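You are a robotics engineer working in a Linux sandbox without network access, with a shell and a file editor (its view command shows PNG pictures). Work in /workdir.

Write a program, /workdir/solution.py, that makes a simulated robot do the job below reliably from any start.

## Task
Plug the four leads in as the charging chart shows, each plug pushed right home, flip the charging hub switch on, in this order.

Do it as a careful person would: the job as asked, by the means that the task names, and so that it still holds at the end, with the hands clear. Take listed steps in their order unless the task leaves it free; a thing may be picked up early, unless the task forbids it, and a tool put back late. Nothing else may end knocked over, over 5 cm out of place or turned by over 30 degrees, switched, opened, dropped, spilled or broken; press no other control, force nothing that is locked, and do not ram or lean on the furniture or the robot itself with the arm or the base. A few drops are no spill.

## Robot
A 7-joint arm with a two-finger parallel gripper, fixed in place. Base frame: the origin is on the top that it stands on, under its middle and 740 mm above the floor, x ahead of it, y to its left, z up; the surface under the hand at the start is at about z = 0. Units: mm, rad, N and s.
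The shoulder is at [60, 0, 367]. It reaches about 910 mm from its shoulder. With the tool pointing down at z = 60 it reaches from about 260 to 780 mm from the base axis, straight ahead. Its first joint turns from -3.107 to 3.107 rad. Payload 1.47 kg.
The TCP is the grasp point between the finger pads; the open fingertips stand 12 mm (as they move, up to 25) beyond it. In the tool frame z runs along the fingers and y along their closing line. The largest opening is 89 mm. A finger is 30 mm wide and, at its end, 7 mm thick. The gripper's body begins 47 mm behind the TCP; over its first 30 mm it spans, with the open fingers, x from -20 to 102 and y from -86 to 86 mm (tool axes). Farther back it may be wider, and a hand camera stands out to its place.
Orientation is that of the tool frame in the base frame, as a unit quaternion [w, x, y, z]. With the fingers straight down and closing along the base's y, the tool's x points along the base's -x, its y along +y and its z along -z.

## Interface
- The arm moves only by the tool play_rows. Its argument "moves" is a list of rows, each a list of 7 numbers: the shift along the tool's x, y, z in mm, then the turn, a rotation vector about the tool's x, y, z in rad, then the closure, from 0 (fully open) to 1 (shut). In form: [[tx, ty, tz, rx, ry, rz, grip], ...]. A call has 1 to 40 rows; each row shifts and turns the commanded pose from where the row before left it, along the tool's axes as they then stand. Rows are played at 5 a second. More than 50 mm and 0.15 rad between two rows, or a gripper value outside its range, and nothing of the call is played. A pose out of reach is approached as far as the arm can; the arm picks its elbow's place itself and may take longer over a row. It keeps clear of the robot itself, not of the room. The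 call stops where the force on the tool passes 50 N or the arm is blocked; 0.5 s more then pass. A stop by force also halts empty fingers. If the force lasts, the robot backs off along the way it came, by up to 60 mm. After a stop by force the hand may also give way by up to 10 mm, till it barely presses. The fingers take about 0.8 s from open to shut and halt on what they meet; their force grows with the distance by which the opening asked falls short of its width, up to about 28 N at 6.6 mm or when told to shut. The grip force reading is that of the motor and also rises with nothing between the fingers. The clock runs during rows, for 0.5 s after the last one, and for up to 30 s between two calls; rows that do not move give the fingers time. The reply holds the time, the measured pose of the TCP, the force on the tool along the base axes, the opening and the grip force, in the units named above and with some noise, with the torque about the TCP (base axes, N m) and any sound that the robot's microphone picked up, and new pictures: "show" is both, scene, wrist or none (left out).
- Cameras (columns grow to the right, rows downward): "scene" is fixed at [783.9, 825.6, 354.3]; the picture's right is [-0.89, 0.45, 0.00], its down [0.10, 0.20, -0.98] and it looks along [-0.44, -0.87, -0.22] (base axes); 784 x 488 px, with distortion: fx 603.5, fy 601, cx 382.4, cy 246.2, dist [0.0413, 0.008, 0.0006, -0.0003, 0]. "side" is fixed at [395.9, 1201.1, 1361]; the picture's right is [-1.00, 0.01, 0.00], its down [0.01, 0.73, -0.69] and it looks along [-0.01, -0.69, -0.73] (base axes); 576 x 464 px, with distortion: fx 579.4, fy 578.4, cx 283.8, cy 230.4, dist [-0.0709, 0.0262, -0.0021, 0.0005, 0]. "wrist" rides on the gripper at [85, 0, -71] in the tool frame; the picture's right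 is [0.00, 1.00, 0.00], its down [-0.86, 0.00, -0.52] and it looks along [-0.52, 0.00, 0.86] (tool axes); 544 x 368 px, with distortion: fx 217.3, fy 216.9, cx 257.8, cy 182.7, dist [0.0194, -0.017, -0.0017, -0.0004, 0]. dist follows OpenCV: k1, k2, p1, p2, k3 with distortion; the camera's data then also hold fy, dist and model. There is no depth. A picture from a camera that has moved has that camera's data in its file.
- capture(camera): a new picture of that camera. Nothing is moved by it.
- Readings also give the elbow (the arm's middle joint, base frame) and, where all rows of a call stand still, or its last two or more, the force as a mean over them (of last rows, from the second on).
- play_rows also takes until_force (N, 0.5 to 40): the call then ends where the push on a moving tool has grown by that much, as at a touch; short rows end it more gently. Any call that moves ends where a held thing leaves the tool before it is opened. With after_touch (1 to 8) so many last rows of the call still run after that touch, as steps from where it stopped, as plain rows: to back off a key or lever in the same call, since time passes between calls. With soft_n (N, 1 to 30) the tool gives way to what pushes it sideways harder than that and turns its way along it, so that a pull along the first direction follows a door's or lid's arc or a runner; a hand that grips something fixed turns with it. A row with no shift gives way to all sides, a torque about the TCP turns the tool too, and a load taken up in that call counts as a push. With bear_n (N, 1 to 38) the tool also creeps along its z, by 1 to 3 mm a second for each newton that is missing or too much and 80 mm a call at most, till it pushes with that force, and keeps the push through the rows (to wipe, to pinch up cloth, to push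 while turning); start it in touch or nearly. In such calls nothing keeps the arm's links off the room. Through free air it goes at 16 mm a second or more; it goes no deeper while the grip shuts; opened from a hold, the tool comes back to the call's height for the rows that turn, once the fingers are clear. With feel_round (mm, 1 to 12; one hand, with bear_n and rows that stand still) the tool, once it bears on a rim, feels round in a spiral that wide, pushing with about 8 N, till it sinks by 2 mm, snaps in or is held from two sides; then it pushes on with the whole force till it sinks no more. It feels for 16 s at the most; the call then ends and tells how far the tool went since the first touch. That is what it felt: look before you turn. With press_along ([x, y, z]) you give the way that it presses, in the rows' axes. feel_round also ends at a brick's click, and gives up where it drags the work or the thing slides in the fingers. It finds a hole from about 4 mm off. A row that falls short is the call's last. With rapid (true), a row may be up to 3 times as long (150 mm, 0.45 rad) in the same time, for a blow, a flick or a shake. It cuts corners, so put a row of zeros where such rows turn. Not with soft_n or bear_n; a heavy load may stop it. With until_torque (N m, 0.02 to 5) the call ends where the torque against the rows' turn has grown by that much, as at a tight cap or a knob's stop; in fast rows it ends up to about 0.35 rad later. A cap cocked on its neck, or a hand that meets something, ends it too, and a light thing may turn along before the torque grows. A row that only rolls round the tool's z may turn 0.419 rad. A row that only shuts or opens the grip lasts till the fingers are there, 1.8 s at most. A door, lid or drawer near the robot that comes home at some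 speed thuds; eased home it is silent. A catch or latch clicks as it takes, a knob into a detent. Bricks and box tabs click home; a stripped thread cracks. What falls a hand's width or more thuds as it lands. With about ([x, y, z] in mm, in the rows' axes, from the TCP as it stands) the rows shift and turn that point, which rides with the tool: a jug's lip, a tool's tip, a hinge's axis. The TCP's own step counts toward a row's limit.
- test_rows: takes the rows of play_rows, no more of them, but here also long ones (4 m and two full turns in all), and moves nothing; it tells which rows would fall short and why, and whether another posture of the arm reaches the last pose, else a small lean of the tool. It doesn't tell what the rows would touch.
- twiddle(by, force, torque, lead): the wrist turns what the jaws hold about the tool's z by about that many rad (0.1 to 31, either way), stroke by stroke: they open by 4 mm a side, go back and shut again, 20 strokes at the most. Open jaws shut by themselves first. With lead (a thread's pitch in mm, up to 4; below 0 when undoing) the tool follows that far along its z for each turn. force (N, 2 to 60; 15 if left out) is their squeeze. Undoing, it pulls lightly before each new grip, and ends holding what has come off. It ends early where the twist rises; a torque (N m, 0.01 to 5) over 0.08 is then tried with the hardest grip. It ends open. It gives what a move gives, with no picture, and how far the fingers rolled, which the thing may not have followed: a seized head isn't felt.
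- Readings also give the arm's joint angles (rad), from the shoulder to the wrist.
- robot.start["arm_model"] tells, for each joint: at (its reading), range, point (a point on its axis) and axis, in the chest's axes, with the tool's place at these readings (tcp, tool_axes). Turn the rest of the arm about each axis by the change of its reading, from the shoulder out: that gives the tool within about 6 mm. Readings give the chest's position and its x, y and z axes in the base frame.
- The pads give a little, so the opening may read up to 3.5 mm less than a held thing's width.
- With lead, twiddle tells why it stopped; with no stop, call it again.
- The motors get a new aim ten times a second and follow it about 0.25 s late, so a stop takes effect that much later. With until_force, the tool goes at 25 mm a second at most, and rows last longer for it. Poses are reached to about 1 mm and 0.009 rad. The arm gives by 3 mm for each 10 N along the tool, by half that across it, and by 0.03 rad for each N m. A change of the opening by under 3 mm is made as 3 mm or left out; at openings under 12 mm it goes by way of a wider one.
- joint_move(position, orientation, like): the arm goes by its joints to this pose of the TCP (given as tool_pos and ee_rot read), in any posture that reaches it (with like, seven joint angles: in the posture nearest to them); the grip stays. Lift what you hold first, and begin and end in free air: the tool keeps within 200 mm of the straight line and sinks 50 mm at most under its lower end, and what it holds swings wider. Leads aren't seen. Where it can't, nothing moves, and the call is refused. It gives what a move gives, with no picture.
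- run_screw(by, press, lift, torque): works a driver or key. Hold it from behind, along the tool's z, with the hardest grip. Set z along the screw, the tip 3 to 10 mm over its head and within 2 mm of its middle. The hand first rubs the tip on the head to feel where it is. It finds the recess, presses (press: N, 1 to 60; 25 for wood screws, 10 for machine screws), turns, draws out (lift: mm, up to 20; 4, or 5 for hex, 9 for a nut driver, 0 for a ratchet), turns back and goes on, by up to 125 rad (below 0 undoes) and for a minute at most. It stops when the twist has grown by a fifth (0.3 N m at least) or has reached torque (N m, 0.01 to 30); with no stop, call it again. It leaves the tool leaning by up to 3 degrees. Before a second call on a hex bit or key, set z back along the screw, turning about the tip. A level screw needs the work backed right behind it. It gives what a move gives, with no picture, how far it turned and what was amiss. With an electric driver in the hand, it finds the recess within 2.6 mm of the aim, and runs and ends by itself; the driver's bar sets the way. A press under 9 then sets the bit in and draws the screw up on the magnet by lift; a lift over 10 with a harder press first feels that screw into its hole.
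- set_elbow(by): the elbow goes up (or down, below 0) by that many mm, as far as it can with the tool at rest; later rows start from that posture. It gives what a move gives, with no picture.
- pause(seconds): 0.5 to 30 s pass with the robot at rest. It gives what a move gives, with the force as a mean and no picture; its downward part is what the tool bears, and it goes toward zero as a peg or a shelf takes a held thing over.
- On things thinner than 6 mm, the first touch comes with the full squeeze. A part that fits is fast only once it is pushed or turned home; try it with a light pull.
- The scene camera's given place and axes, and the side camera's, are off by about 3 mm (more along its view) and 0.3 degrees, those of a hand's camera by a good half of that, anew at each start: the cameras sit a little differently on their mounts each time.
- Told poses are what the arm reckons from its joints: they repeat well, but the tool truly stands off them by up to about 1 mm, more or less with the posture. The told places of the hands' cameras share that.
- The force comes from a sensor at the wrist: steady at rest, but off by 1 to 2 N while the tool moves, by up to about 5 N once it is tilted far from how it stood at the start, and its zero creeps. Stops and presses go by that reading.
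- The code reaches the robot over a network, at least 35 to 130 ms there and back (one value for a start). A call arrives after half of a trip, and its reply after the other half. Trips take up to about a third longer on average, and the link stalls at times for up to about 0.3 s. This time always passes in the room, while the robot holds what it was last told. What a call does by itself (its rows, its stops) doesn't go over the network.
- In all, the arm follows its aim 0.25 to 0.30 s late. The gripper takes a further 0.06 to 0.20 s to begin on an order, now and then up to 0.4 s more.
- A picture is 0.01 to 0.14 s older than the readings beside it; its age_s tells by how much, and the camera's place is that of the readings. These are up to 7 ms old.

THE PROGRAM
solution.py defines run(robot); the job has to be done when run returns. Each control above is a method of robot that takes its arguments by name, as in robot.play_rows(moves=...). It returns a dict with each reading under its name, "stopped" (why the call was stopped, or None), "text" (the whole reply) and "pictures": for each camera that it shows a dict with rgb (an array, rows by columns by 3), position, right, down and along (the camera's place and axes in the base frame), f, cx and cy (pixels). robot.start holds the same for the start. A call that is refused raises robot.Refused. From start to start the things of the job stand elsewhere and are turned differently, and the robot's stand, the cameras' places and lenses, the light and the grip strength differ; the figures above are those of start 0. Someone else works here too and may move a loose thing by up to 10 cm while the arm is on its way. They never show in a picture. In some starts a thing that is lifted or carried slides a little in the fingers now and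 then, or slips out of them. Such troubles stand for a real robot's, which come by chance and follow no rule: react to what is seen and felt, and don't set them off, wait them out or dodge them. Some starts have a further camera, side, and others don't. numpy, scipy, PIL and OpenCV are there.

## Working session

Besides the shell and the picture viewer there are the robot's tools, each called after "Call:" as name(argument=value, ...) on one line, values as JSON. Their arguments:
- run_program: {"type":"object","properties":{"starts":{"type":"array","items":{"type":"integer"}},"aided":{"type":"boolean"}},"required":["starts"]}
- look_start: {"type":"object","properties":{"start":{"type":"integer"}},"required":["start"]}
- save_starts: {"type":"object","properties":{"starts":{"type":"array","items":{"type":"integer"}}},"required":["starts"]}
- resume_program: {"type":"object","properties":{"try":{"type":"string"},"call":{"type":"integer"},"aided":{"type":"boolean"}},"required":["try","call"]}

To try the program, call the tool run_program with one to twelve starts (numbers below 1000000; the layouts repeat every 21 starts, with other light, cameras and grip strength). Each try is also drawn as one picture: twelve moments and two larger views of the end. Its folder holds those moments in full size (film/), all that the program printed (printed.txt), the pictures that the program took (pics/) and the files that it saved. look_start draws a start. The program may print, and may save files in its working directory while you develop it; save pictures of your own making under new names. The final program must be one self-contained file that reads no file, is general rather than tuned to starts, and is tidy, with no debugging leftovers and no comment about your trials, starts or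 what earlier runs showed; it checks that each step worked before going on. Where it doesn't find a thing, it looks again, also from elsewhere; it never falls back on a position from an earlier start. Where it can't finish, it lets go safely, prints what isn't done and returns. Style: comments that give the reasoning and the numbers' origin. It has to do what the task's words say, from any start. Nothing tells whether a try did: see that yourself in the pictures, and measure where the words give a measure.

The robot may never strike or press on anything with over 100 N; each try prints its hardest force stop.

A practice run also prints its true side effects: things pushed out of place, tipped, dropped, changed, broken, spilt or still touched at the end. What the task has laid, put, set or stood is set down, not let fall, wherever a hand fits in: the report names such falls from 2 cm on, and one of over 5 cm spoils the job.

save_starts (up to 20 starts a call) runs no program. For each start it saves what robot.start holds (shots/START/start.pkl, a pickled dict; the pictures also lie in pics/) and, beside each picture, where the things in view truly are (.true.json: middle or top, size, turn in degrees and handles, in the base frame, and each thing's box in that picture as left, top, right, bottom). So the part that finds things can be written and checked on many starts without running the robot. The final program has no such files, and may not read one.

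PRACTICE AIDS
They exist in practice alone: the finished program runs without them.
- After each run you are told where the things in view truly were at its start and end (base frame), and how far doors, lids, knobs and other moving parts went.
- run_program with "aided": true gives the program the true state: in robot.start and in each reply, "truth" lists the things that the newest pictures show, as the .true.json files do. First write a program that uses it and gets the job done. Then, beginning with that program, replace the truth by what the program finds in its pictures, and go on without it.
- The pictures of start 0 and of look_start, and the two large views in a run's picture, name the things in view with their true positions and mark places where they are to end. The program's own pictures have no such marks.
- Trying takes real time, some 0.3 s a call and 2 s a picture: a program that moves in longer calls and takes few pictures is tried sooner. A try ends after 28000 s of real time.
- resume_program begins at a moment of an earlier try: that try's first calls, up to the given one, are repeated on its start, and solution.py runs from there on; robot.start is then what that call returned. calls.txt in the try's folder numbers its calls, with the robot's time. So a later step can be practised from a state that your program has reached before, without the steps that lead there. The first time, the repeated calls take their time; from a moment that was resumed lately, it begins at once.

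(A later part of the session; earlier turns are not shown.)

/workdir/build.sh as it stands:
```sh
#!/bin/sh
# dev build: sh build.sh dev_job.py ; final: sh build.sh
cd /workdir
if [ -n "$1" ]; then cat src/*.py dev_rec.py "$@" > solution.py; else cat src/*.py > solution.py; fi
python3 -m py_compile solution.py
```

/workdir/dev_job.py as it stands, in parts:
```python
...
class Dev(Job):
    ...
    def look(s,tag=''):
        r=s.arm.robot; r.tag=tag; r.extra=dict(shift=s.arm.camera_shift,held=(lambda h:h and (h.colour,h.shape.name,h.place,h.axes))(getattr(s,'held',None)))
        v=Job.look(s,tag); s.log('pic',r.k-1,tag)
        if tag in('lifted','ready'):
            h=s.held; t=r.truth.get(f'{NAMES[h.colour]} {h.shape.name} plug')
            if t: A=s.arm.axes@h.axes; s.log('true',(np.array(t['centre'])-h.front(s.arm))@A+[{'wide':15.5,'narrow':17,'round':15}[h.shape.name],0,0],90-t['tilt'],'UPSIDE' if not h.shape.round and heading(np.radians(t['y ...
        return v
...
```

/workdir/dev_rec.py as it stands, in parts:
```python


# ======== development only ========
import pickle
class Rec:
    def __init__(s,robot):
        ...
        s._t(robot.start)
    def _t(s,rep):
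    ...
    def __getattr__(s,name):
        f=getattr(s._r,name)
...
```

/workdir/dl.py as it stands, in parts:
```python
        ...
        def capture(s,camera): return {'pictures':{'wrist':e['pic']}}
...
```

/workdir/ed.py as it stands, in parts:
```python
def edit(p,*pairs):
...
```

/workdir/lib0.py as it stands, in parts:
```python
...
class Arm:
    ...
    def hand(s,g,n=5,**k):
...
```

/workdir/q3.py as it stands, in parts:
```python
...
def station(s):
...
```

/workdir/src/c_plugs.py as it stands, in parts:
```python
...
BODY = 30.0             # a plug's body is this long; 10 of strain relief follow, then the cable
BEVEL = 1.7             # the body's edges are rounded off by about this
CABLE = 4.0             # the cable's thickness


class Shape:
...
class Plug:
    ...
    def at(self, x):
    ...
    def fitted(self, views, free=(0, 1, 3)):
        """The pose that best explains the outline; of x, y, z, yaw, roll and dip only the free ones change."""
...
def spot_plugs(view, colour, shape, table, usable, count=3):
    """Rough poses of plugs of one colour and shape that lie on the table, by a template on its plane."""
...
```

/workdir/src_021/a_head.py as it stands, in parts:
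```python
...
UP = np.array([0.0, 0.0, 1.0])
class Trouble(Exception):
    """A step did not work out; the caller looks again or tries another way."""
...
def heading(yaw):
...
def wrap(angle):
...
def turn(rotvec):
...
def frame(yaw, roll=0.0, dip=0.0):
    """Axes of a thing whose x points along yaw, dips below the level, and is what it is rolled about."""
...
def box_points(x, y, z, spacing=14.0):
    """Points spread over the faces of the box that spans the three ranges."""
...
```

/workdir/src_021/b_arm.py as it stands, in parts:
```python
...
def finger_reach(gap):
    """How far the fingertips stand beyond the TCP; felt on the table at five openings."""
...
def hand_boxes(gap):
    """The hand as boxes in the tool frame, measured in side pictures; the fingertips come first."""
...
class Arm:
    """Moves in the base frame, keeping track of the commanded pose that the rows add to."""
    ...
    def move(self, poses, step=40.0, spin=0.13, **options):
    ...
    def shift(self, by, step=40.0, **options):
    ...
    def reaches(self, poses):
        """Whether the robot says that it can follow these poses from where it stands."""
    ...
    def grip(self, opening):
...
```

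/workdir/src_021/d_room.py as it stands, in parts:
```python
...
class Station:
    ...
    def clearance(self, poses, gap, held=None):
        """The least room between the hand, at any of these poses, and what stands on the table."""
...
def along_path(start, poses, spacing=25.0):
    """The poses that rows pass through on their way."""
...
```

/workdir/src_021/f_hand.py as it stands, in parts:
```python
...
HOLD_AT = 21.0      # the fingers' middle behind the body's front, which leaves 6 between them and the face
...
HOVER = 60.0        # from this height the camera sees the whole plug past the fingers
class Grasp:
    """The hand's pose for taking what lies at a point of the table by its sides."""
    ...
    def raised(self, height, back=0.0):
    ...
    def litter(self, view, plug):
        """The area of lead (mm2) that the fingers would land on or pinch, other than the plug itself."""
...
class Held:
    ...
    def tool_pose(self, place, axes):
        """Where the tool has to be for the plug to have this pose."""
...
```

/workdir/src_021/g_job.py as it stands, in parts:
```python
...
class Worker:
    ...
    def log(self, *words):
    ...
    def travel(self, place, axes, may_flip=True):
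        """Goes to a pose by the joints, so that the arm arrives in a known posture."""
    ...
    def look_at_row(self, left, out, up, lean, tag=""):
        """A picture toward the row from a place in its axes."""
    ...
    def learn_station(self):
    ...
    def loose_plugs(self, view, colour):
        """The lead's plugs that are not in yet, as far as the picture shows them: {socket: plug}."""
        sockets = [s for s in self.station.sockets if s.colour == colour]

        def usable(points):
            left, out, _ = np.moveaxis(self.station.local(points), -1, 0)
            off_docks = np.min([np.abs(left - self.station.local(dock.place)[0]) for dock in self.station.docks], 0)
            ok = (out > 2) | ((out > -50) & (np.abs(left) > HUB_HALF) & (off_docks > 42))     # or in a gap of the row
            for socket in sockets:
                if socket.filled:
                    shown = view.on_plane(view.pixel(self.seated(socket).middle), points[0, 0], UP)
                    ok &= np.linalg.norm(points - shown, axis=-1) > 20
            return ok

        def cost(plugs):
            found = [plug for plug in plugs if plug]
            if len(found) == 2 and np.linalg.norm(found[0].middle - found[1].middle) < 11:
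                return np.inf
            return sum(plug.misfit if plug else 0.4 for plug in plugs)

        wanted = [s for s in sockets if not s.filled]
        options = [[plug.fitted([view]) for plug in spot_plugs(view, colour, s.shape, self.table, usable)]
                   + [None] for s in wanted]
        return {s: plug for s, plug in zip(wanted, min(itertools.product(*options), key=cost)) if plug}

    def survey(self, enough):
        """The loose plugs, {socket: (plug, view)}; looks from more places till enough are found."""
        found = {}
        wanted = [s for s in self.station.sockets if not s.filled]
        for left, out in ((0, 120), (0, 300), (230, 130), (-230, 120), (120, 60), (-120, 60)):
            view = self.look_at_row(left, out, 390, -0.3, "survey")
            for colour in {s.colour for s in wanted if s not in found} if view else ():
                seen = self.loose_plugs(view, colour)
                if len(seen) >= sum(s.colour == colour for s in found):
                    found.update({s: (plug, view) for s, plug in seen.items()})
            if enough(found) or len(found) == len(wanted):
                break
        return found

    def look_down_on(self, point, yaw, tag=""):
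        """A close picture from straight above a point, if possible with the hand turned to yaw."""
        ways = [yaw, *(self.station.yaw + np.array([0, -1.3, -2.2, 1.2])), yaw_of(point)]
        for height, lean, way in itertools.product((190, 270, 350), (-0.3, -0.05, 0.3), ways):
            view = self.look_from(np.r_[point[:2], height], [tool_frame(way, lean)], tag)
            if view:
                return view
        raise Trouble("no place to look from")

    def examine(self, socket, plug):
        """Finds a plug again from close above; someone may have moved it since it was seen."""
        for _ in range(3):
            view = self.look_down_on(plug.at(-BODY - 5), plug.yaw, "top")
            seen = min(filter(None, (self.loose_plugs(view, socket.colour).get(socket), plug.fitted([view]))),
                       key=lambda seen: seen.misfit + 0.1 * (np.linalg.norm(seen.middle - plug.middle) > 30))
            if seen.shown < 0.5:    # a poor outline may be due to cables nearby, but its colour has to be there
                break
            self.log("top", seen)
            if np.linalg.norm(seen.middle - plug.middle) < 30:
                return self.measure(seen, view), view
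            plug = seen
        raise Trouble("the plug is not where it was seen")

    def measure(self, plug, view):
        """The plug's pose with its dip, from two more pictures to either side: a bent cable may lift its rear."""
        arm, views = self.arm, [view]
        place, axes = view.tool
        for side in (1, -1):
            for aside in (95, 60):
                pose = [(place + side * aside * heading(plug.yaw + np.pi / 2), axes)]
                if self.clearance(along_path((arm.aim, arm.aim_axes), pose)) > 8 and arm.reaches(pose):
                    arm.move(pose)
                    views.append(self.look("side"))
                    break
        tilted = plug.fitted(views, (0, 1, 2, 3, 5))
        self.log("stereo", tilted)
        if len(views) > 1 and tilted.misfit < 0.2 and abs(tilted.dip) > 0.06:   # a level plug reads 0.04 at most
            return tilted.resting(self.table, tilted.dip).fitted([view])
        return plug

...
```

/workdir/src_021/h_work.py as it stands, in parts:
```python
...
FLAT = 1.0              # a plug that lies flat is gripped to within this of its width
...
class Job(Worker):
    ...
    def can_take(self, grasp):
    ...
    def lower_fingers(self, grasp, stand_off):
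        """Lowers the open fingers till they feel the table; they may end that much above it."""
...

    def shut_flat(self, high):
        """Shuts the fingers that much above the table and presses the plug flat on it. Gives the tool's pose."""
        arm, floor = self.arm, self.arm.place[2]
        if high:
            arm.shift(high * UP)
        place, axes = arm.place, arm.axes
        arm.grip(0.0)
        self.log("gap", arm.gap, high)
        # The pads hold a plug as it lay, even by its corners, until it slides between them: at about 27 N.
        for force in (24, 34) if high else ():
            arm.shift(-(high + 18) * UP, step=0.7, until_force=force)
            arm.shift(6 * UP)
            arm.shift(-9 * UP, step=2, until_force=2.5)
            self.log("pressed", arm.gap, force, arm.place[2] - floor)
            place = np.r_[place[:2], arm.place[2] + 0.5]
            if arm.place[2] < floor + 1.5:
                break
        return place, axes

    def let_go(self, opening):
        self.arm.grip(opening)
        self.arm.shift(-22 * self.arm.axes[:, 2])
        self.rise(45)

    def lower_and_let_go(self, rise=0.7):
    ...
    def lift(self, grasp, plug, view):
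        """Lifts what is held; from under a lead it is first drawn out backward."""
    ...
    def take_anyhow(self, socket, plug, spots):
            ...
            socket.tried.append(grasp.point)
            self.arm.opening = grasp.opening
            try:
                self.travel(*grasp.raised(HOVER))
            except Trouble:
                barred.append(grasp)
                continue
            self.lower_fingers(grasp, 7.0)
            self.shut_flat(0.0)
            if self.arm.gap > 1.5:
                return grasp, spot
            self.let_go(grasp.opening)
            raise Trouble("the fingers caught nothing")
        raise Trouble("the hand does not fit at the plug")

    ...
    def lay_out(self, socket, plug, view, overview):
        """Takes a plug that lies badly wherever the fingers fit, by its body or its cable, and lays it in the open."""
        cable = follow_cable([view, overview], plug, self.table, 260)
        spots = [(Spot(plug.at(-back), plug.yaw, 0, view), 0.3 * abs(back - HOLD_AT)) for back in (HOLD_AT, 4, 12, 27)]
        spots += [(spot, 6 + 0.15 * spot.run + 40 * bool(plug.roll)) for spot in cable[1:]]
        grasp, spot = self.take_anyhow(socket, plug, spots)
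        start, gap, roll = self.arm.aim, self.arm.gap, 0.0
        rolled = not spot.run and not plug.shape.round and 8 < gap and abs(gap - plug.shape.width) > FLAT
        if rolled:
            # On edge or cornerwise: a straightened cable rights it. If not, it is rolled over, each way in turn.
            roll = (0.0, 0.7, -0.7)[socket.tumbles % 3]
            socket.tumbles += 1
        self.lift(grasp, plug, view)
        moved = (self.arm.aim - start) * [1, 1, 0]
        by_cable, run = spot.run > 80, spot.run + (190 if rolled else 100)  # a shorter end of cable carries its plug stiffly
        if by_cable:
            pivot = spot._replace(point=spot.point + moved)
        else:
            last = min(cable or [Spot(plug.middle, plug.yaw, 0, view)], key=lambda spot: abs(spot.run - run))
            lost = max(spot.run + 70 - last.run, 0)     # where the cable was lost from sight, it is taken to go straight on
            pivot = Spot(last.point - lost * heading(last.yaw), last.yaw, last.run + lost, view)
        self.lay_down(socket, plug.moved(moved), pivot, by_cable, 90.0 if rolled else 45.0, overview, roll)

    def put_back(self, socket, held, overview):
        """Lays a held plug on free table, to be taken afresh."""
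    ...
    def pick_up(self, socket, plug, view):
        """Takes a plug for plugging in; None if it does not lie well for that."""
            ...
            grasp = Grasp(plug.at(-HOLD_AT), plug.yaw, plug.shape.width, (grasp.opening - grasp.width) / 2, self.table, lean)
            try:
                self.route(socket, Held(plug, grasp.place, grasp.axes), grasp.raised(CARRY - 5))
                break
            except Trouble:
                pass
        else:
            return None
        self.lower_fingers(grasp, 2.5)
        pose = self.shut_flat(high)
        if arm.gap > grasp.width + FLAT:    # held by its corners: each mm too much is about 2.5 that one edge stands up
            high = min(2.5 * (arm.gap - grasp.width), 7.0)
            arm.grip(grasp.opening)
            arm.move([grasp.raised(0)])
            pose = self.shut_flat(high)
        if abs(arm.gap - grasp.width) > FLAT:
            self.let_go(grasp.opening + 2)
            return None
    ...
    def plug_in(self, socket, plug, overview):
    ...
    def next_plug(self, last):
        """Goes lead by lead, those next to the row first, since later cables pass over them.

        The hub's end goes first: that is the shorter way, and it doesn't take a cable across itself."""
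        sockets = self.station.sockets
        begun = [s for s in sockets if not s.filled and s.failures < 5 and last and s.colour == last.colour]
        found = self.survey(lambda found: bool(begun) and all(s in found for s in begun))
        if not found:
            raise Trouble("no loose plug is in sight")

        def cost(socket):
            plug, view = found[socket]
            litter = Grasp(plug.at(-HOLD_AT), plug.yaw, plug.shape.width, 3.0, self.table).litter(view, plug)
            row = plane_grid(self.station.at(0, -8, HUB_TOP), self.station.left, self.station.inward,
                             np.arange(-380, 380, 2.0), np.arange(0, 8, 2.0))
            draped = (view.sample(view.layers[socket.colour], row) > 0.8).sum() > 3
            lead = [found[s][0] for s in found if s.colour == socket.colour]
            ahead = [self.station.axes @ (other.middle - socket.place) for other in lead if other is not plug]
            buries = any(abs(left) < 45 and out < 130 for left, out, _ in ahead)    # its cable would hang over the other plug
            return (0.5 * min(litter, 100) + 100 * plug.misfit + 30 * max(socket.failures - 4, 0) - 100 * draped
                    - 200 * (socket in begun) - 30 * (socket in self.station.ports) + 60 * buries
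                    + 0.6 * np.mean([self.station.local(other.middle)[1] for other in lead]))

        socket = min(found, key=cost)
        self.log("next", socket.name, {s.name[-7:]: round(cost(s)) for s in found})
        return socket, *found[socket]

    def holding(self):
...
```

```bash
cd /workdir && python3 - <<'E'
from ed import edit
edit('src/g_job.py',
(('        wanted = [s for s in sockets if not s.filled]\n        options','    def look_down_on'),'''        wanted = [s for s in sockets if not s.filled]
        fits = [[plug.fitted([view]) for plug in spot_plugs(view, colour, s.shape, self.table, usable)] for s in wanted]
        options = [[plug for plug in plugs if usable(plug.middle[None, None])] + [None] for plugs in fits]
        return {s: plug for s, plug in zip(wanted, min(itertools.product(*options), key=cost)) if plug}

    def survey(self, enough):
        """The loose plugs, {socket: (plug, view)}, each as it was seen best; looks from more places till enough are sure."""
        found, sure = {}, set()
        wanted = [s for s in self.station.sockets if not s.filled]
        for left, out in ((0, 120), (0, 300), (230, 130), (-230, 120), (120, 60), (-120, 60)):
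            view = self.look_at_row(left, out, 390, -0.3, "survey")
            for colour in {s.colour for s in wanted if s not in sure} if view else ():
                for socket, plug in self.loose_plugs(view, colour).items():
                    if socket not in found or plug.misfit < found[socket][0].misfit - 0.03:
                        found[socket] = plug, view
            sure = {socket for socket, (plug, _) in found.items() if plug.misfit < 0.18 and plug.shown > SHOWN}
            if enough(sure) or len(sure) == len(wanted):
                break
        return found

'''),
(('        for _ in range(3):\n            view = self.look_down_on(plug.at','    def measure('),'''        for aside in (0, 0, 70, -70):       # from the side, the camera sees under a cable that arches over the plug
            view = self.look_down_on(plug.at(-BODY - 5) + aside * heading(plug.yaw + np.pi / 2), plug.yaw, "top")
            fits = filter(None, (self.loose_plugs(view, socket.colour).get(socket), plug.fitted([view])))
            seen = min((fit for fit in fits if fit.shown > SHOWN), default=None,
                       key=lambda fit: fit.misfit + 0.1 * (np.linalg.norm(fit.middle - plug.middle) > 30))
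            self.log("top", seen)
            if seen and np.linalg.norm(seen.middle - plug.middle) < 30 and abs(wrap(seen.yaw - plug.yaw)) < 2:
                return self.measure(seen, view), view
            plug = seen or plug
        raise Trouble("the plug is not where it was seen")

'''))
edit('src/c_plugs.py',("CABLE = 4.0             # the cable's thickness\n","CABLE = 4.0             # the cable's thickness\nSHOWN = 0.7             # a plug's colour fills 0.8 of its outline or more, a bend of cable 0.6 at most\n"))
edit('src/h_work.py',
(('    def shut_flat(','    def let_go('),'''    def shut_flat(self, grasp, high=0.0, roll=0.0):
        """Shuts the fingers that much above the table, or so rolled, and presses the plug flat. Gives the tool's pose."""
        arm = self.arm
        place, axes = arm.place, arm.axes
        floor, tips = place[2], finger_reach(grasp.width) * axes[:, 2]
        if roll:
            rolled = turn(roll * heading(grasp.yaw))
            arm.move([(place + tips - rolled @ tips + 7 * UP, rolled @ axes)])
            arm.grip(grasp.width + 5)       # the narrower the fingers stand, the lower the pads get
            arm.shift(-12 * UP, step=2, until_force=2.5)
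        elif high:
            arm.shift(high * UP)
        arm.grip(0.0)
        self.log("gap", arm.gap, high, roll)
        if roll:
            arm.move([(place + 9 * UP, axes)])
        # The pads hold a plug as it lay, even by its corners, until it slides between them: at about 27 N.
        for force in (24, 34) if (high or roll) and arm.gap > grasp.width - 2 * FLAT else ():
            arm.shift(-(arm.place[2] - floor + 18) * UP, step=0.7, until_force=force)
            arm.shift(6 * UP)
            arm.shift(-9 * UP, step=2, until_force=2.5)
            self.log("pressed", arm.gap, force, arm.place[2] - floor)
            place = np.r_[place[:2], arm.place[2] + 0.5]
            if arm.place[2] < floor + 1.5:
                break
        return place, axes

    def grip_sides(self, grasp, high):
        """Gets a plug flat between the pads and gives the tool's pose; None, with open fingers, if it won't lie so."""
        arm = self.arm
        self.lower_fingers(grasp, 2.5)
        low, pose = (arm.place, arm.aim_axes), self.shut_flat(grasp, high)
        # One that stands steeper than the pads' friction allows is turned on edge by them, unless they lean its way.
        rolls = [0.3, -0.3]
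        for _ in range(3):
            over = arm.gap - grasp.width
            if abs(over) < FLAT:
                return pose
            if arm.gap < 7 or (over < 0 and not rolls):
                break
            arm.grip(grasp.opening)
            arm.move([low], until_force=4)
            # Held by its corners: each mm too much is about 2.5 that one edge stands up.
            pose = self.shut_flat(grasp, min(2.5 * over, 7.0)) if over > 0 else self.shut_flat(grasp, roll=rolls.pop())
        if abs(arm.gap - grasp.width) < FLAT:
            return pose
        arm.move([low], until_force=2.5)
        self.let_go(grasp.opening + 2)
        return None

'''),
("            self.shut_flat(0.0)\n","            self.arm.grip(0.0)\n            self.log(\"gap\", self.arm.gap)\n"),
(('        self.lower_fingers(grasp, 2.5)\n        pose = self.shut_flat(high)','        self.lift(grasp, plug, view)\n        return Held'),'''        pose = self.grip_sides(grasp, high)
        if pose is None:
            return None
'''),
("lambda found: bool(begun) and all(s in found for s in begun)","lambda sure: bool(begun) and sure.issuperset(begun)"))
E
cat x5.py; grep -n "def examine" -A16 src/g_job.py | head -5
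```

```text
run0=run
def run(robot,N=7):
    t={t['name']:t for t in robot.start['truth']}; key=tuple(int(round(x)) for x in t['red wide plug']['centre'][:2]) if 'red wide plug' in t else (0,0)
    mode={(428,-25):1,(431,-30):0,(488,33):0,(287,60):1}; mode=next((m for k,m in mode.items() if abs(k[0]-key[0])+abs(k[1]-key[1])<3),None)
    if mode is None: return run0(robot)
    r=Rec(robot); j=Dev(r); a=j.arm
    try:
        j.learn_station(); st=j.station
        for s,n in zip(st.sockets,'port1 port2 port3 port4 baby tooth face night'.split()): s.name=n
        S={s.name:s for s in st.sockets}; a.grip(27)
        first,second=(S['port3'],S['face']) if mode else (S['night'],S['port4'])
        for k in range(4):
            if first.filled: break
            try:
                f=j.survey(lambda f: first in f); j.log('next',first.name); j.plug_in(first,*f[first])
            except Trouble as t: j.log('TROUBLE',t)
        real=j.route; j.route=lambda *a:None
        for k in range(N):
            try:
                f=j.survey(lambda f: second in f); j.log('next',second.name); plug,over=f[second]
                plug,view=j.examine(second,plug)
                j.held=j.pick_up(second,plug,view)
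                if j.held is None: j.lay_out(second,plug,view,over); continue
                try: j.check_hold(j.held,'lifted')
                except Trouble as t: j.log('TROUBLE',t)
                second.tumbles=0
                for back,sp in itertools.product((120,80,50),((0,1.2,-1.2),(1.2,-1.2,0),(-1.2,0,1.2))[k%3]):
                    p=(a.aim-back*heading(plug.yaw),turn(sp*UP)@a.aim_axes); q=(p[0]-50*UP,p[1])
                    if st.local(p[0])[1]>80 and j.clearance(along_path((a.aim,a.aim_axes),[p,q]))>5 and a.reaches([p,q]): j.log('BAD',back,sp); a.move([p],until_force=4.5); j.lower_and_let_go(); break
                else: j.put_back(second,j.held,over)
            except Trouble as t: j.log('TROUBLE',t)
    except Exception:
        import traceback; j.log(traceback.format_exc()); print('CRASH')
238:    def examine(self, socket, plug):
239-        """Finds a plug again from close above; someone may have moved it since it was seen."""
240-        for aside in (0, 0, 70, -70):       # from the side, the camera sees under a cable that arches over the plug
241-            view = self.look_down_on(plug.at(-BODY - 5) + aside * heading(plug.yaw + np.pi / 2), plug.yaw, "top")
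242-            fits = filter(None, (self.loose_plugs(view, socket.colour).get(socket), plug.fitted([view])))
```

```bash
cd /workdir && python3 - <<'E'
from ed import edit
edit('src/g_job.py',(" < 30 and abs(wrap(seen.yaw - plug.yaw)) < 2:"," < 30:"))
E
cat > x6.py <<'E'
def run(robot):
    r=Rec(robot); j=Dev(r); a=j.arm
    key=int(np.asarray(robot.start['pictures']['wrist']['rgb']).sum())
    try:
        j.learn_station(); st=j.station
        for s,n in zip(st.sockets,'port1 port2 port3 port4 baby tooth face night'.split()): s.name=n
        S={s.name:s for s in st.sockets}; a.grip(27); first,second=S['port1'],S['baby']
        def until(so,n):
            for k in range(n):
                if so.filled: return
                try:
                    f=j.survey(lambda f: so in f); j.log('next',so.name); j.plug_in(so,*f[so])
                except Trouble as t:
                    j.log('TROUBLE',t); so.failures+=1
                    if j.holding(): j.lower_and_let_go()
        until(first,5)
        for k in range(5):
            try:
                f=j.survey(lambda f: second in f); j.log('next','kink'); plug,over=f[second]
                plug,view=j.examine(second,plug); j.held=j.pick_up(second,plug,view)
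                if j.held: break
                j.lay_out(second,plug,view,over)
            except Trouble as t: j.log('TROUBLE',t)
        h=j.held; phi=np.radians((50,60,70,80)[key%4]); way=-st.inward*np.cos(phi)+UP*np.sin(phi); base=first.place-45*st.inward
        yaw=h.plug(a).yaw; yaw=min((st.yaw+1.9,st.yaw-1.9),key=lambda y:abs(wrap(y-yaw)))
        def at(p,y): return h.tool_pose(p+40*heading(y),frame(y))
        a.move([at(base-200*st.inward+90*UP,yaw),at(base+300*way,yaw)],until_force=4.5)
        a.move([at(base+480*way,yaw)],until_force=3.5); j.log('KINK',np.degrees(phi),a.force,a.stopped,a.sounds)
        a.move([at(base+250*way,yaw),at(base-230*st.inward+40*st.left+40*UP,yaw)])
        j.put_back(second,h,over); second.failures=second.tumbles=0
        until(second,10); print(second.home,second.failures)
    except Exception:
        import traceback; j.log(traceback.format_exc()); print('CRASH')
E
sh build.sh dev_job.py x6.py
```

```text
(no output)
```

Call:
run_program(starts=[3,4,9,10,13,14], aided=true)

```text
start 3: the program ran to its end; ended at 231 s after 163 calls; force stops 0; side effects: none; picture: runs/022_start3/film.png
truly, at the start (base frame, mm): teal lead middle [566.0, 268.0, 2.0]; teal wide plug middle [477.0, 173.0, 5.0], turned 147.0 degrees; teal round plug middle [514.0, 149.0, 6.0], turned 147.0 degrees; orange lead middle [241.0, -10.0, 2.0]; orange wide plug middle [297.0, 107.0, 5.0], turned -35.0 degrees; orange narrow plug middle [333.0, 80.0, 5.0], turned -35.0 degrees; purple lead middle [430.0, 322.0, 2.0]; purple wide plug middle [339.0, 229.0, 5.0], turned 145.0 degrees; purple round plug middle [375.0, 204.0, 6.0], turned 145.0 degrees; red lead middle [318.0, -137.0, 2.0]; red wide plug middle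 [369.0, -23.0, 5.0], turned -22.0 degrees; red narrow plug middle [409.0, -41.0, 5.0], turned -22.0 degrees; charging hub switch middle [522.0, -41.0, 56.0], turned to -0.0 degrees (shut 0.0, open 20.0)
truly, at the end (base frame, mm): teal lead middle [566.0, 268.0, 2.0]; teal wide plug middle [477.0, 173.0, 5.0], turned 147.0 degrees; teal round plug middle [514.0, 149.0, 6.0], turned 147.0 degrees; orange lead middle [562.0, 223.0, 26.0]; orange wide plug middle [563.0, 88.0, 30.0], turned -137.0 degrees; orange narrow plug middle [678.0, 205.0, 31.0], turned -133.0 degrees; purple lead middle [445.0, 307.0, 2.0]; purple wide plug middle [366.0, 214.0, 5.0], turned 156.0 degrees; purple round plug middle [379.0, 191.0, 6.0], turned 136.0 degrees; red lead middle [318.0, -137.0, 2.0]; red wide plug middle [369.0, -23.0, 5.0], turned -22.0 degrees; red narrow plug middle [409.0, -41.0, 5.0], turned -22.0 degrees; charging hub switch middle [522.0, -41.0, 56.0], turned to -0.0 degrees (shut 0.0, open 20.0); charging chart middle [717.0, -86.0, 133.0], turned -134.0 degrees
truly, parts that move: charging hub switch turns from 0 (shut) to 20 (open) degrees: -0 at the start, -0 to -0 on the way, -0 at the end
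True 0

start 4: the program ran to its end; ended at 209 s after 136 calls; force stops 0; side effects: none; picture: runs/022_start4/film.png
truly, at the start (base frame, mm): teal lead middle [682.0, 324.0, 2.0]; teal wide plug middle [558.0, 303.0, 5.0], turned 100.0 degrees; teal round plug middle [566.0, 260.0, 6.0], turned 100.0 degrees; orange lead middle [221.0, 166.0, 2.0]; orange wide plug middle [342.0, 213.0, 5.0], turned -79.0 degrees; orange narrow plug middle [350.0, 169.0, 5.0], turned -79.0 degrees; purple lead middle [553.0, 423.0, 2.0]; purple wide plug middle [451.0, 342.0, 5.0], turned 138.0 degrees; purple round plug middle [484.0, 313.0, 6.0], turned 138.0 degrees; red lead middle [307.0, 27.0, 2.0]; red wide plug middle [409.0, 109.0, 5.0], turned -61.0 degrees; red narrow plug middle [429.0, 70.0, 5.0], turned -61.0 degrees; charging hub switch middle [557.0, 65.0, 56.0], turned to -0.0 degrees (shut 0.0, open 20.0)
truly, at the end (base frame, mm): teal lead middle [682.0, 324.0, 2.0]; teal wide plug middle [558.0, 303.0, 5.0], turned 100.0 degrees; teal round plug middle [566.0, 260.0, 6.0], turned 100.0 degrees; orange lead middle [600.0, 332.0, 24.0]; orange wide plug middle [599.0, 194.0, 30.0], turned -138.0 degrees; orange narrow plug middle [714.0, 311.0, 32.0], turned -135.0 degrees; purple lead middle [553.0, 423.0, 2.0]; purple wide plug middle [451.0, 342.0, 5.0], turned 138.0 degrees; purple round plug middle [484.0, 313.0, 6.0], turned 138.0 degrees; red lead middle [307.0, 27.0, 2.0]; red wide plug middle [409.0, 109.0, 5.0], turned -61.0 degrees; red narrow plug middle [429.0, 70.0, 5.0], turned -61.0 degrees; charging hub switch middle [557.0, 65.0, 56.0], turned to -0.0 degrees (shut 0.0, open 20.0); charging chart middle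 [704.0, -42.0, 133.0], turned -136.0 degrees; cable tie box middle [1133.0, 338.0, 20.0], turned -130.0 degrees
truly, parts that move: charging hub switch turns from 0 (shut) to 20 (open) degrees: -0 at the start, -0 to -0 on the way, -0 at the end
True 0

start 9: the program ran to its end; ended at 220 s after 135 calls; force stops 0; side effects: none; picture: runs/022_start9/film.png
truly, at the start (base frame, mm): teal lead middle [665.0, 323.0, 2.0]; teal wide plug middle [546.0, 270.0, 5.0], turned 124.0 degrees; teal round plug middle [570.0, 234.0, 6.0], turned 124.0 degrees; orange lead middle [214.0, 74.0, 2.0]; orange wide plug middle [284.0, 184.0, 5.0], turned -42.0 degrees; orange narrow plug middle [316.0, 153.0, 5.0], turned -42.0 degrees; purple lead middle [496.0, 326.0, 2.0]; purple wide plug middle [437.0, 210.0, 5.0], turned 163.0 degrees; purple round plug middle [479.0, 197.0, 6.0], turned 163.0 degrees; red lead middle [293.0, -51.0, 2.0]; red wide plug middle [326.0, 73.0, 5.0], turned -20.0 degrees; red narrow plug middle [367.0, 57.0, 5.0], turned -20.0 degrees; charging hub switch middle [522.0, 30.0, 56.0], turned to -0.0 degrees (shut 0.0, open 20.0)
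truly, at the end (base frame, mm): teal lead middle [665.0, 323.0, 2.0]; teal wide plug middle [546.0, 270.0, 5.0], turned 124.0 degrees; teal round plug middle [570.0, 234.0, 6.0], turned 124.0 degrees; orange lead middle [602.0, 303.0, 17.0]; orange wide plug middle [563.0, 159.0, 30.0], turned -136.0 degrees; orange narrow plug middle [679.0, 276.0, 31.0], turned -135.0 degrees; purple lead middle [499.0, 325.0, 2.0]; purple wide plug middle [437.0, 210.0, 5.0], turned 163.0 degrees; purple round plug middle [479.0, 197.0, 6.0], turned 163.0 degrees; red lead middle [293.0, -51.0, 2.0]; red wide plug middle [326.0, 73.0, 5.0], turned -20.0 degrees; red narrow plug middle [367.0, 57.0, 5.0], turned -20.0 degrees; charging hub switch middle [522.0, 30.0, 56.0], turned to -0.0 degrees (shut 0.0, open 20.0); charging chart middle [737.0, -7.0, 133.0], turned -140.0 degrees; cable tie box middle [1097.0, 303.0, 20.0], turned -130.0 degrees
truly, parts that move: charging hub switch turns from 0 (shut) to 20 (open) degrees: -0 at the start, -0 to -0 on the way, -0 at the end
True 0

start 10: the program ran to its end; ended at 199 s after 134 calls; force stops 0; side effects: none; picture: runs/022_start10/film.png
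truly, at the start (base frame, mm): teal lead middle [733.0, 271.0, 2.0]; teal wide plug middle [624.0, 217.0, 5.0], turned 110.0 degrees; teal round plug middle [639.0, 176.0, 6.0], turned 110.0 degrees; orange lead middle [230.0, 139.0, 2.0]; orange wide plug middle [342.0, 206.0, 5.0], turned -69.0 degrees; orange narrow plug middle [356.0, 164.0, 5.0], turned -69.0 degrees; purple lead middle [477.0, 393.0, 2.0]; purple wide plug middle [413.0, 279.0, 5.0], turned 161.0 degrees; purple round plug middle [454.0, 264.0, 6.0], turned 161.0 degrees; red lead middle [390.0, 101.0, 2.0]; red wide plug middle [498.0, 174.0, 5.0], turned -65.0 degrees; red narrow plug middle [515.0, 134.0, 5.0], turned -65.0 degrees; charging hub switch middle [557.0, -6.0, 56.0], turned to -0.0 degrees (shut 0.0, open 20.0); charging chart middle [739.0, -93.0, 133.0], turned -133.0 degrees
truly, at the end (base frame, mm): teal lead middle [733.0, 271.0, 2.0]; teal wide plug middle [624.0, 217.0, 5.0], turned 110.0 degrees; teal round plug middle [639.0, 176.0, 6.0], turned 110.0 degrees; orange lead middle [621.0, 271.0, 14.0]; orange wide plug middle [599.0, 124.0, 30.0], turned -138.0 degrees; orange narrow plug middle [714.0, 240.0, 31.0], turned -135.0 degrees; purple lead middle [477.0, 392.0, 2.0]; purple wide plug middle [413.0, 279.0, 5.0], turned 160.0 degrees; purple round plug middle [455.0, 264.0, 6.0], turned 161.0 degrees; red lead middle [390.0, 101.0, 2.0]; red wide plug middle [498.0, 174.0, 5.0], turned -65.0 degrees; red narrow plug middle [515.0, 134.0, 5.0], turned -65.0 degrees; charging hub switch middle [557.0, -6.0, 56.0], turned to -0.0 degrees (shut 0.0, open 20.0); charging chart middle [739.0, -93.0, 133.0], turned -133.0 degrees; cable tie box middle [1133.0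, 268.0, 20.0], turned -130.0 degrees
truly, parts that move: charging hub switch turns from 0 (shut) to 20 (open) degrees: -0 at the start, -0 to -0 on the way, -0 at the end
True 0

start 13: the program ran to its end; ended at 737 s after 494 calls; force stops 0; side effects: none; picture: runs/022_start13/film.png
truly, at the start (base frame, mm): teal lead middle [621.0, 177.0, 3.0]; teal wide plug middle [537.0, 79.0, 5.0], turned 150.0 degrees; teal round plug middle [574.0, 55.0, 6.0], turned 150.0 degrees; orange lead middle [322.0, -24.0, 2.0]; orange wide plug middle [351.0, 103.0, 5.0], turned -22.0 degrees; orange narrow plug middle [391.0, 86.0, 5.0], turned -22.0 degrees; purple lead middle [569.0, 239.0, 3.0]; purple wide plug middle [439.0, 226.0, 5.0], turned 104.0 degrees; purple round plug middle [452.0, 181.0, 6.0], turned 103.0 degrees; red lead middle [402.0, -141.0, 21.0]; red wide plug middle [419.0, -22.0, 5.0], turned -21.0 degrees; red narrow plug middle [460.0, -39.0, 5.0], turned -21.0 degrees; charging hub switch middle [557.0, -76.0, 56.0], turned to -0.0 degrees (shut 0.0, open 20.0)
truly, at the end (base frame, mm): teal lead middle [618.0, 178.0, 3.0]; teal wide plug middle [538.0, 81.0, 5.0], turned 151.0 degrees; teal round plug middle [572.0, 52.0, 6.0], turned 150.0 degrees; orange lead middle [467.0, 123.0, 21.0]; orange wide plug middle [598.0, 52.0, 30.0], turned -134.0 degrees; orange narrow plug middle [375.0, 43.0, 7.0], turned -32.0 degrees; purple lead middle [561.0, 240.0, 3.0]; purple wide plug middle [423.0, 233.0, 5.0], turned 100.0 degrees; purple round plug middle [452.0, 180.0, 6.0], turned 103.0 degrees; red lead middle [402.0, -141.0, 21.0]; red wide plug middle [419.0, -22.0, 5.0], turned -21.0 degrees; red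 narrow plug middle [460.0, -39.0, 5.0], turned -21.0 degrees; charging hub switch middle [557.0, -76.0, 56.0], turned to -0.0 degrees (shut 0.0, open 20.0)
truly, parts that move: charging hub switch turns from 0 (shut) to 20 (open) degrees: -0 at the start, -0 to -0 on the way, -0 at the end
False 10

start 14: the program ran to its end; ended at 216 s after 138 calls; force stops 0; side effects: none; picture: runs/022_start14/film.png
truly, at the start (base frame, mm): teal lead middle [639.0, 141.0, 3.0]; teal wide plug middle [518.0, 104.0, 5.0], turned 111.0 degrees; teal round plug middle [534.0, 63.0, 6.0], turned 111.0 degrees; orange lead middle [214.0, -67.0, 2.0]; orange wide plug middle [278.0, 47.0, 5.0], turned -39.0 degrees; orange narrow plug middle [311.0, 18.0, 5.0], turned -39.0 degrees; purple lead middle [540.0, 150.0, 2.0]; purple wide plug middle [411.0, 127.0, 5.0], turned 110.0 degrees; purple round plug middle [426.0, 86.0, 6.0], turned 110.0 degrees; red lead middle [389.0, -134.0, 2.0]; red wide plug middle [434.0, -20.0, 5.0], turned -18.0 degrees; red narrow plug middle [476.0, -35.0, 5.0], turned -18.0 degrees; charging hub switch middle [522.0, -112.0, 56.0], turned to -0.0 degrees (shut 0.0, open 20.0); brush head box middle [320.0, -617.0, 55.0], turned -147.0 degrees
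truly, at the end (base frame, mm): teal lead middle [639.0, 141.0, 3.0]; teal wide plug middle [518.0, 104.0, 5.0], turned 111.0 degrees; teal round plug middle [534.0, 63.0, 6.0], turned 111.0 degrees; orange lead middle [597.0, 163.0, 14.0]; orange wide plug middle [563.0, 17.0, 30.0], turned -137.0 degrees; orange narrow plug middle [679.0, 135.0, 31.0], turned -135.0 degrees; purple lead middle [540.0, 150.0, 2.0]; purple wide plug middle [411.0, 127.0, 5.0], turned 110.0 degrees; purple round plug middle [426.0, 86.0, 6.0], turned 110.0 degrees; red lead middle [389.0, -134.0, 2.0]; red wide plug middle [434.0, -20.0, 5.0], turned -18.0 degrees; red narrow plug middle [476.0, -35.0, 5.0], turned -18.0 degrees; charging hub switch middle [522.0, -112.0, 56.0], turned to -0.0 degrees (shut 0.0, open 20.0); charging chart middle [683.0, -196.0, 133.0], turned -137.0 degrees; cable tie box middle [1097.0, 161.0, 20.0], turned -130.0 degrees
truly, parts that move: charging hub switch turns from 0 (shut) to 20 (open) degrees: -0 at the start, -0 to -0 on the way, -0 at the end
True 0
```

```bash
cd /workdir && sh sum.sh 022; grep -h KINK runs/022_*/dev.txt | cut -c1-90; grep -E " gap | pressed | top | lay down|TROUBLE" runs/022_start13/dev.txt | cut -c13- | sed 's/<orange narrow//; s/err.*tilt//' | tail -n +8 | tr '\n' '|' | cut -c1-3000; python3 sv.py 022_13:baby:0:6
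```

```text
10:  1:port1.+ 2:kink(d) 3:baby.+
 | True 0   194.9
13:  1:port1...+ 2:kink(d) 3:baby(L4)(d) 4:baby(L14) 5:baby(L14) 6:baby(L4) 7:baby(L14) 8:baby(L14) 9:baby(L14) 10:baby(L14) 11:baby(L14) 12:baby(L14)
 | False 10   724.5
14:  1:port1.+ 2:kink 3:baby.+
 | True 0   212.3
3:  1:port1.+ 2:kink 3:baby.B+
 | True 0   227.2
4:  1:port1.+ 2:kink 3:baby.+
 | True 0   205.8
9:  1:port1.+ 2:kink 3:baby.+
 | True 0   215.8
  81  120.6 KINK 60.0 [1.0 -1.4 -2.4] STOP 4: the force on the tool  
 107  156.0 KINK 70.0 [1.3 -0.5 -2.9] STOP 4: the force on the tool  
  83  132.2 KINK 50.0 [0.9 -0.9 -3.1] STOP 4: the force on the tool  
  78  120.6 KINK 70.0 [0.4 -0.6 -2.7] STOP 4: the force on the tool  
  82  124.5 KINK 60.0 [0.7 -1.5 -2.7] STOP 4: the force on the tool  
  81  134.2 KINK 80.0 [-0.4 -0.5 -3.4] STOP 4: the force on the tool  
lay down [-0.4 -175.0 0.0] -1.6 0.0 153|top  [255.  89.] yaw 14 mis 0.09 |  86 z [2.0, 20.0]>|gap 9.1|lay down [-280.0 0.6 0.0] -1.86 0.0 193|top  [ 7. 90.] yaw -82 mis 0.17 |  82 z [-1.0, 19.0]>|gap 9.1|lay down [258.9 106.6 0.0] 2.04 0.7 193|top  [218. 197.] yaw 19 mis 0.04 |  87 z [0.0, 19.0]>|gap 2.7|lay down [49.6 49.4 0.0] 0.33 0.0 153|top  [278. 258.] yaw 41 mis 0.19 |  90 z [0.0, 14.0]>|gap 9.1 2.24 0.0|gap 9.1 0.0 -0.3|gap 9.1 0.0 0.3|gap 9.1|lay down [-155.9 -155.2 0.0] -1.41 -0.7 193|top  [119.  98.] yaw -35 mis 0.07 |  78 z [-1.0, 24.0]>|gap 16.0|lay down [155.9 155.2 0.0] 1.45 0.0 193|top  [258. 233.] yaw 47 mis 0.26 roll 90 dip 0 up 0.4 |  90 z [0.0, 14.0]>|top  [263. 235.] yaw 43 mis 0.19 |  90 z [0.0, 14.0]>|gap 8.7 0.0 0.0|gap 9.1 0.0 -0.3|gap 9.1 0.0 0.3|gap 9.1|lay down [-67.3 -161.5 0.0] -1.04 0.7 193|top  [197.  69.] yaw -22 mis 0.15 |  85 z [1.0, 20.0]>|gap 9.1|lay down [-258.5 107.7 0.0] -1.7 -0.7 193|top  [-36. 169.]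 yaw -117 mis 0.15 |  81 z [-1.0, 20.0]>|gap 9.1 3.99 0.0|gap 8.7 0.0 -0.3|gap 8.7 0.0 0.3|gap 8.7|lay down [-34.3 83.2 0.0] -1.29 0.0 193|top  [-59. 246.] yaw -165 mis 0.14 |  89 z [0.0, 15.0]>|gap 8.7 0.0 0.0|gap 9.1 0.0 -0.3|gap 8.7 0.0 0.3|gap 9.1|lay down [-63.8 -63.5 0.0] 0.64 0.7 193|
```

View /workdir/v/a.png

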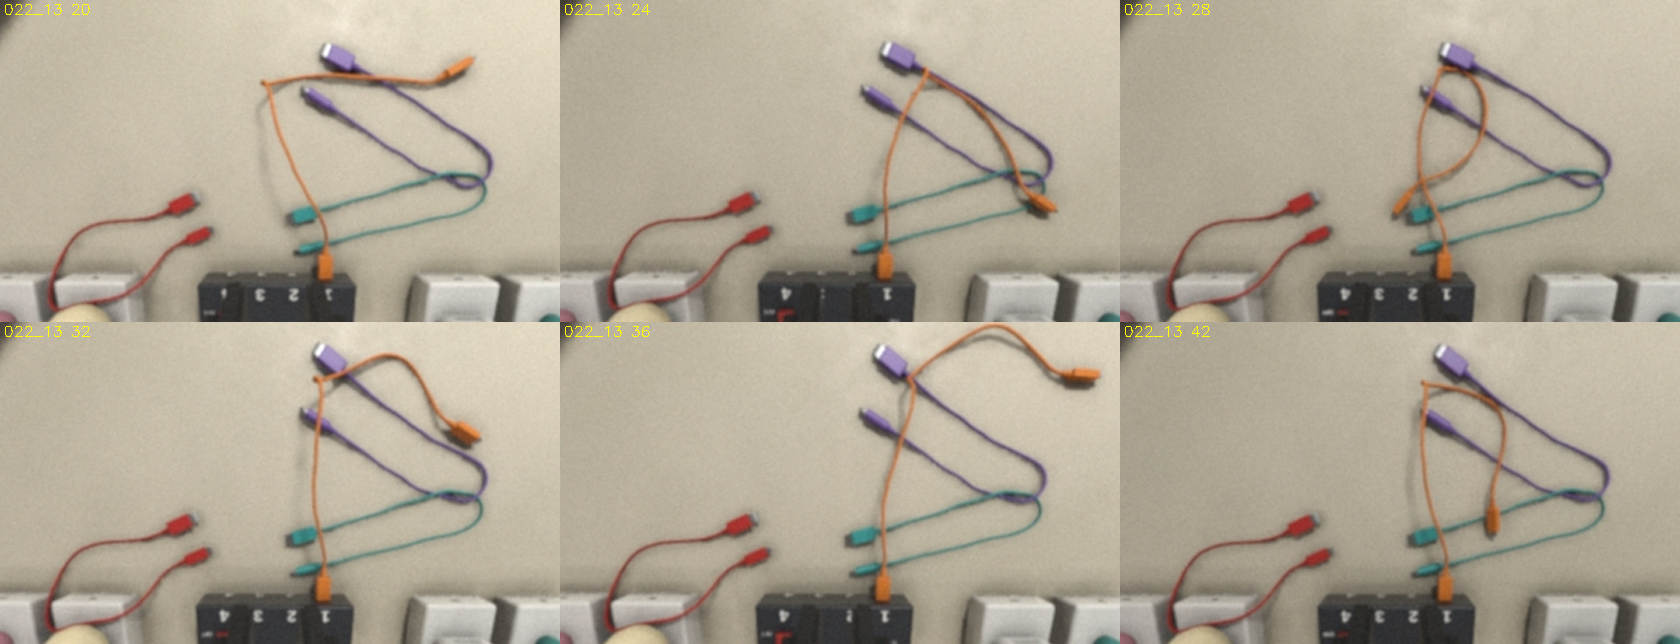

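```bash
cd /workdir
grep -n " next " runs/022_start13/dev.txt | cut -c1-40; grep -n "survey" runs/022_start13/dev.txt | sed -n 3,8p
cat > x7.py <<'E'
def resumed(robot):
    r=Rec(robot); a=Arm(r); a.grip(89); 
    if a.place[2]<250: a.shift((250-a.place[2])*UP)
    r.start=dict(robot.start); r.start.update({k:v for k,v in r.last.items() if k in('tool_pos','ee_rot','force','finger_gap','joint angles','stopped','text')}); r.start['pictures']=r.capture(camera='wrist')['pictures']
    j=Dev(r); j.learn_station(); st=j.station
    for s,n in zip(st.sockets,'port1 port2 port3 port4 baby tooth face night'.split()): s.name=n
    j.arm.grip(27); return j,j.arm,{s.name:s for s in st.sockets}
def run(robot):
    try:
        j,a,S=resumed(robot); S['port1'].filled=S['port1'].home=True; so=S['baby']; todo=[(1.05,15),(-1.05,15),(1.2,17),(-1.2,17),(1.2,15),(-1.2,15),(1.05,17),(-1.05,17)]
        for k in range(14):
            if not todo: break
            try:
                f=j.survey(lambda f: so in f); j.log('next',so.name); plug,over=f[so]; plug,view=j.examine(so,plug)
                g=Grasp(plug.at(-HOLD_AT),plug.yaw,14,5,j.table,0.0)
                if g.litter(view,plug)>10 or not j.can_take(g): j.lay_out(so,plug,view,over); continue
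                a.opening=g.opening; j.travel(*g.raised(HOVER)); j.lower_fingers(g,2.5); low=a.place,a.aim_axes; a.grip(0); j.log('gap',a.gap)
                if a.gap>11: j.let_go(26); j.lay_out(so,plug,view,over); continue
                place,axes=a.aim,a.aim_axes; centre=place+(finger_reach(9)-7)*axes[:,2]; hand=np.concatenate([box_points(*b) for b in hand_boxes(17)])
                for roll,gap in todo:
                    R=turn(roll*heading(plug.yaw)); p=centre+R@(place-centre); up=(j.table+5-(hand@(R@axes).T+p)[:,2].min())*UP; poses=[(place+up,axes),(p+up,R@axes)]
                    if j.clearance(along_path((place,axes),poses))>5 and a.reaches(poses): break
                else: j.log('no roll'); j.let_go(26); j.lay_out(so,plug,view,over); continue
                todo.remove((roll,gap)); a.move(poses); j.look('c0'); a.grip(gap); g1=a.gap; j.look('c1'); a.grip(0); j.look('c2'); g2=a.gap
                a.move([(place+12*UP,axes)]); j.look('c3'); out=[]
                for force in (24,34) if a.gap>12 else ():
                    a.shift(-30*UP,step=0.7,until_force=force); a.shift(6*UP); a.shift(-9*UP,step=2,until_force=2.5); out+=[a.gap,a.place[2]-low[0][2]]
                j.log('CAGE',roll,gap,up[2],g1,g2,*out); j.look('c4'); a.move([low],until_force=2.5); j.let_go(26)
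            except Trouble as t:
                j.log('TROUBLE',t)
                if j.holding(): j.lower_and_let_go()
    except Exception:
        import traceback; print(traceback.format_exc()[-600:])
E
sh build.sh dev_job.py x7.py
```

```text
18:  26   36.7 next port1
64:  85  109.2 next kink
83: 120  178.5 next baby
99: 146  223.6 next baby
116: 174  277.7 next baby
131: 200  316.6 next baby
148: 228  355.3 next baby
171: 283  430.2 next baby
185: 305  466.6 next baby
211: 363  550.6 next baby
226: 388  594.9 next baby
249: 441  666.8 next baby
82: 120  178.5 pic 20 survey
98: 146  223.6 pic 24 survey
115: 174  277.7 pic 28 survey
130: 200  316.6 pic 32 survey
145: 226  351.6 pic 36 survey
147: 228  355.3 pic 37 survey
```

Call:
resume_program(try="022_start13", call=146, aided=true)

```text
start 13: the program ran to its end; ended at 849 s after 474 calls; force stops 0; side effects: none; picture: runs/023_start13/film.png
truly, at the start (base frame, mm): teal lead middle [621.0, 177.0, 3.0]; teal wide plug middle [537.0, 79.0, 5.0], turned 150.0 degrees; teal round plug middle [574.0, 55.0, 6.0], turned 150.0 degrees; orange lead middle [322.0, -24.0, 2.0]; orange wide plug middle [351.0, 103.0, 5.0], turned -22.0 degrees; orange narrow plug middle [391.0, 86.0, 5.0], turned -22.0 degrees; purple lead middle [569.0, 239.0, 3.0]; purple wide plug middle [439.0, 226.0, 5.0], turned 104.0 degrees; purple round plug middle [452.0, 181.0, 6.0], turned 103.0 degrees; red lead middle [402.0, -141.0, 21.0]; red wide plug middle [419.0, -22.0, 5.0], turned -21.0 degrees; red narrow plug middle [460.0, -39.0, 5.0], turned -21.0 degrees; charging hub switch middle [557.0, -76.0, 56.0], turned to -0.0 degrees (shut 0.0, open 20.0)
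truly, at the end (base frame, mm): teal lead middle [618.0, 178.0, 3.0]; teal wide plug middle [536.0, 80.0, 5.0], turned 151.0 degrees; teal round plug middle [573.0, 53.0, 6.0], turned 149.0 degrees; orange lead middle [476.0, 148.0, 12.0]; orange wide plug middle [599.0, 53.0, 30.0], turned -137.0 degrees; orange narrow plug middle [401.0, 95.0, 7.0], turned -13.0 degrees; purple lead middle [558.0, 238.0, 3.0]; purple wide plug middle [418.0, 232.0, 5.0], turned 98.0 degrees; purple round plug middle [452.0, 180.0, 6.0], turned 99.0 degrees; red lead middle [402.0, -141.0, 21.0]; red wide plug middle [419.0, -22.0, 5.0], turned -21.0 degrees; red narrow plug middle [460.0, -39.0, 5.0], turned -21.0 degrees; charging hub switch middle [557.0, -76.0, 56.0], turned to -0.0 degrees (shut 0.0, open 20.0)
truly, parts that move: charging hub switch turns from 0 (shut) to 20 (open) degrees: -0 at the start, -0 to -0 on the way, -0 at the end
```

```bash
cd /workdir && grep -E " gap |CAGE| top | no roll|TROUBLE" runs/023_start13/dev.txt | cut -c13- | sed 's/<orange narrow//; s/err.*tilt//' | tr '\n' '|' | cut -c1-2500; python3 sh2.py 023_13:c0,c1,c2,c4 c x1.7 n8
```

```text
top  [253.  87.] yaw 13 mis 0.13 |  88 z [3.0, 18.0]>|gap 8.7|top  [ 5. 88.] yaw -83 mis 0.15 |  84 z [-1.0, 19.0]>|gap 9.1|top  [223. 191.] yaw 23 mis 0.13 |  90 z [0.0, 14.0]>|gap 2.3|top  [ 62. 128.] yaw 5 mis 0.13 |  90 z [0.0, 14.0]>|gap 9.1|CAGE -1.05 15 30.12 14.8 0.0|top  [ 42. 109.] yaw -6 mis 0.07 |  90 z [0.0, 16.0]>|gap 9.1|CAGE -1.2 17 41.35 16.7 0.0|top  [ 32. 108.] yaw -14 mis 0.05 |  90 z [0.0, 16.0]>|TROUBLE a finger landed on something|top  [ 32. 108.] yaw -15 mis 0.05 |  90 z [0.0, 16.0]>|gap 8.7|top  [217. 235.] yaw 49 mis 0.19 |  90 z [0.0, 14.0]>|gap 8.7|CAGE -1.2 15 41.31 14.8 0.0|top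  [212. 231.] yaw 49 mis 0.18 |  90 z [0.0, 14.0]>|gap 8.7|CAGE -1.05 17 29.97 16.7 0.0|top  [209. 220.] yaw 45 mis 0.17 |  90 z [0.0, 14.0]>|gap 8.7|no roll|gap 9.1|top  [273. 282.] yaw 52 mis 0.18 |  90 z [0.0, 14.0]>|gap 9.1|no roll|gap 9.1|top  [274. 193.] yaw 25 mis 0.16 |  90 z [0.0, 14.0]>|gap 9.1|no roll|gap 8.7|top  [275. 278.] yaw 51 mis 0.18 |  90 z [0.0, 14.0]>|gap 9.1|no roll|gap 8.7|top  [275. 191.] yaw 23 mis 0.15 |  90 z [0.0, 14.0]>|gap 9.1|no roll|gap 8.7|
```

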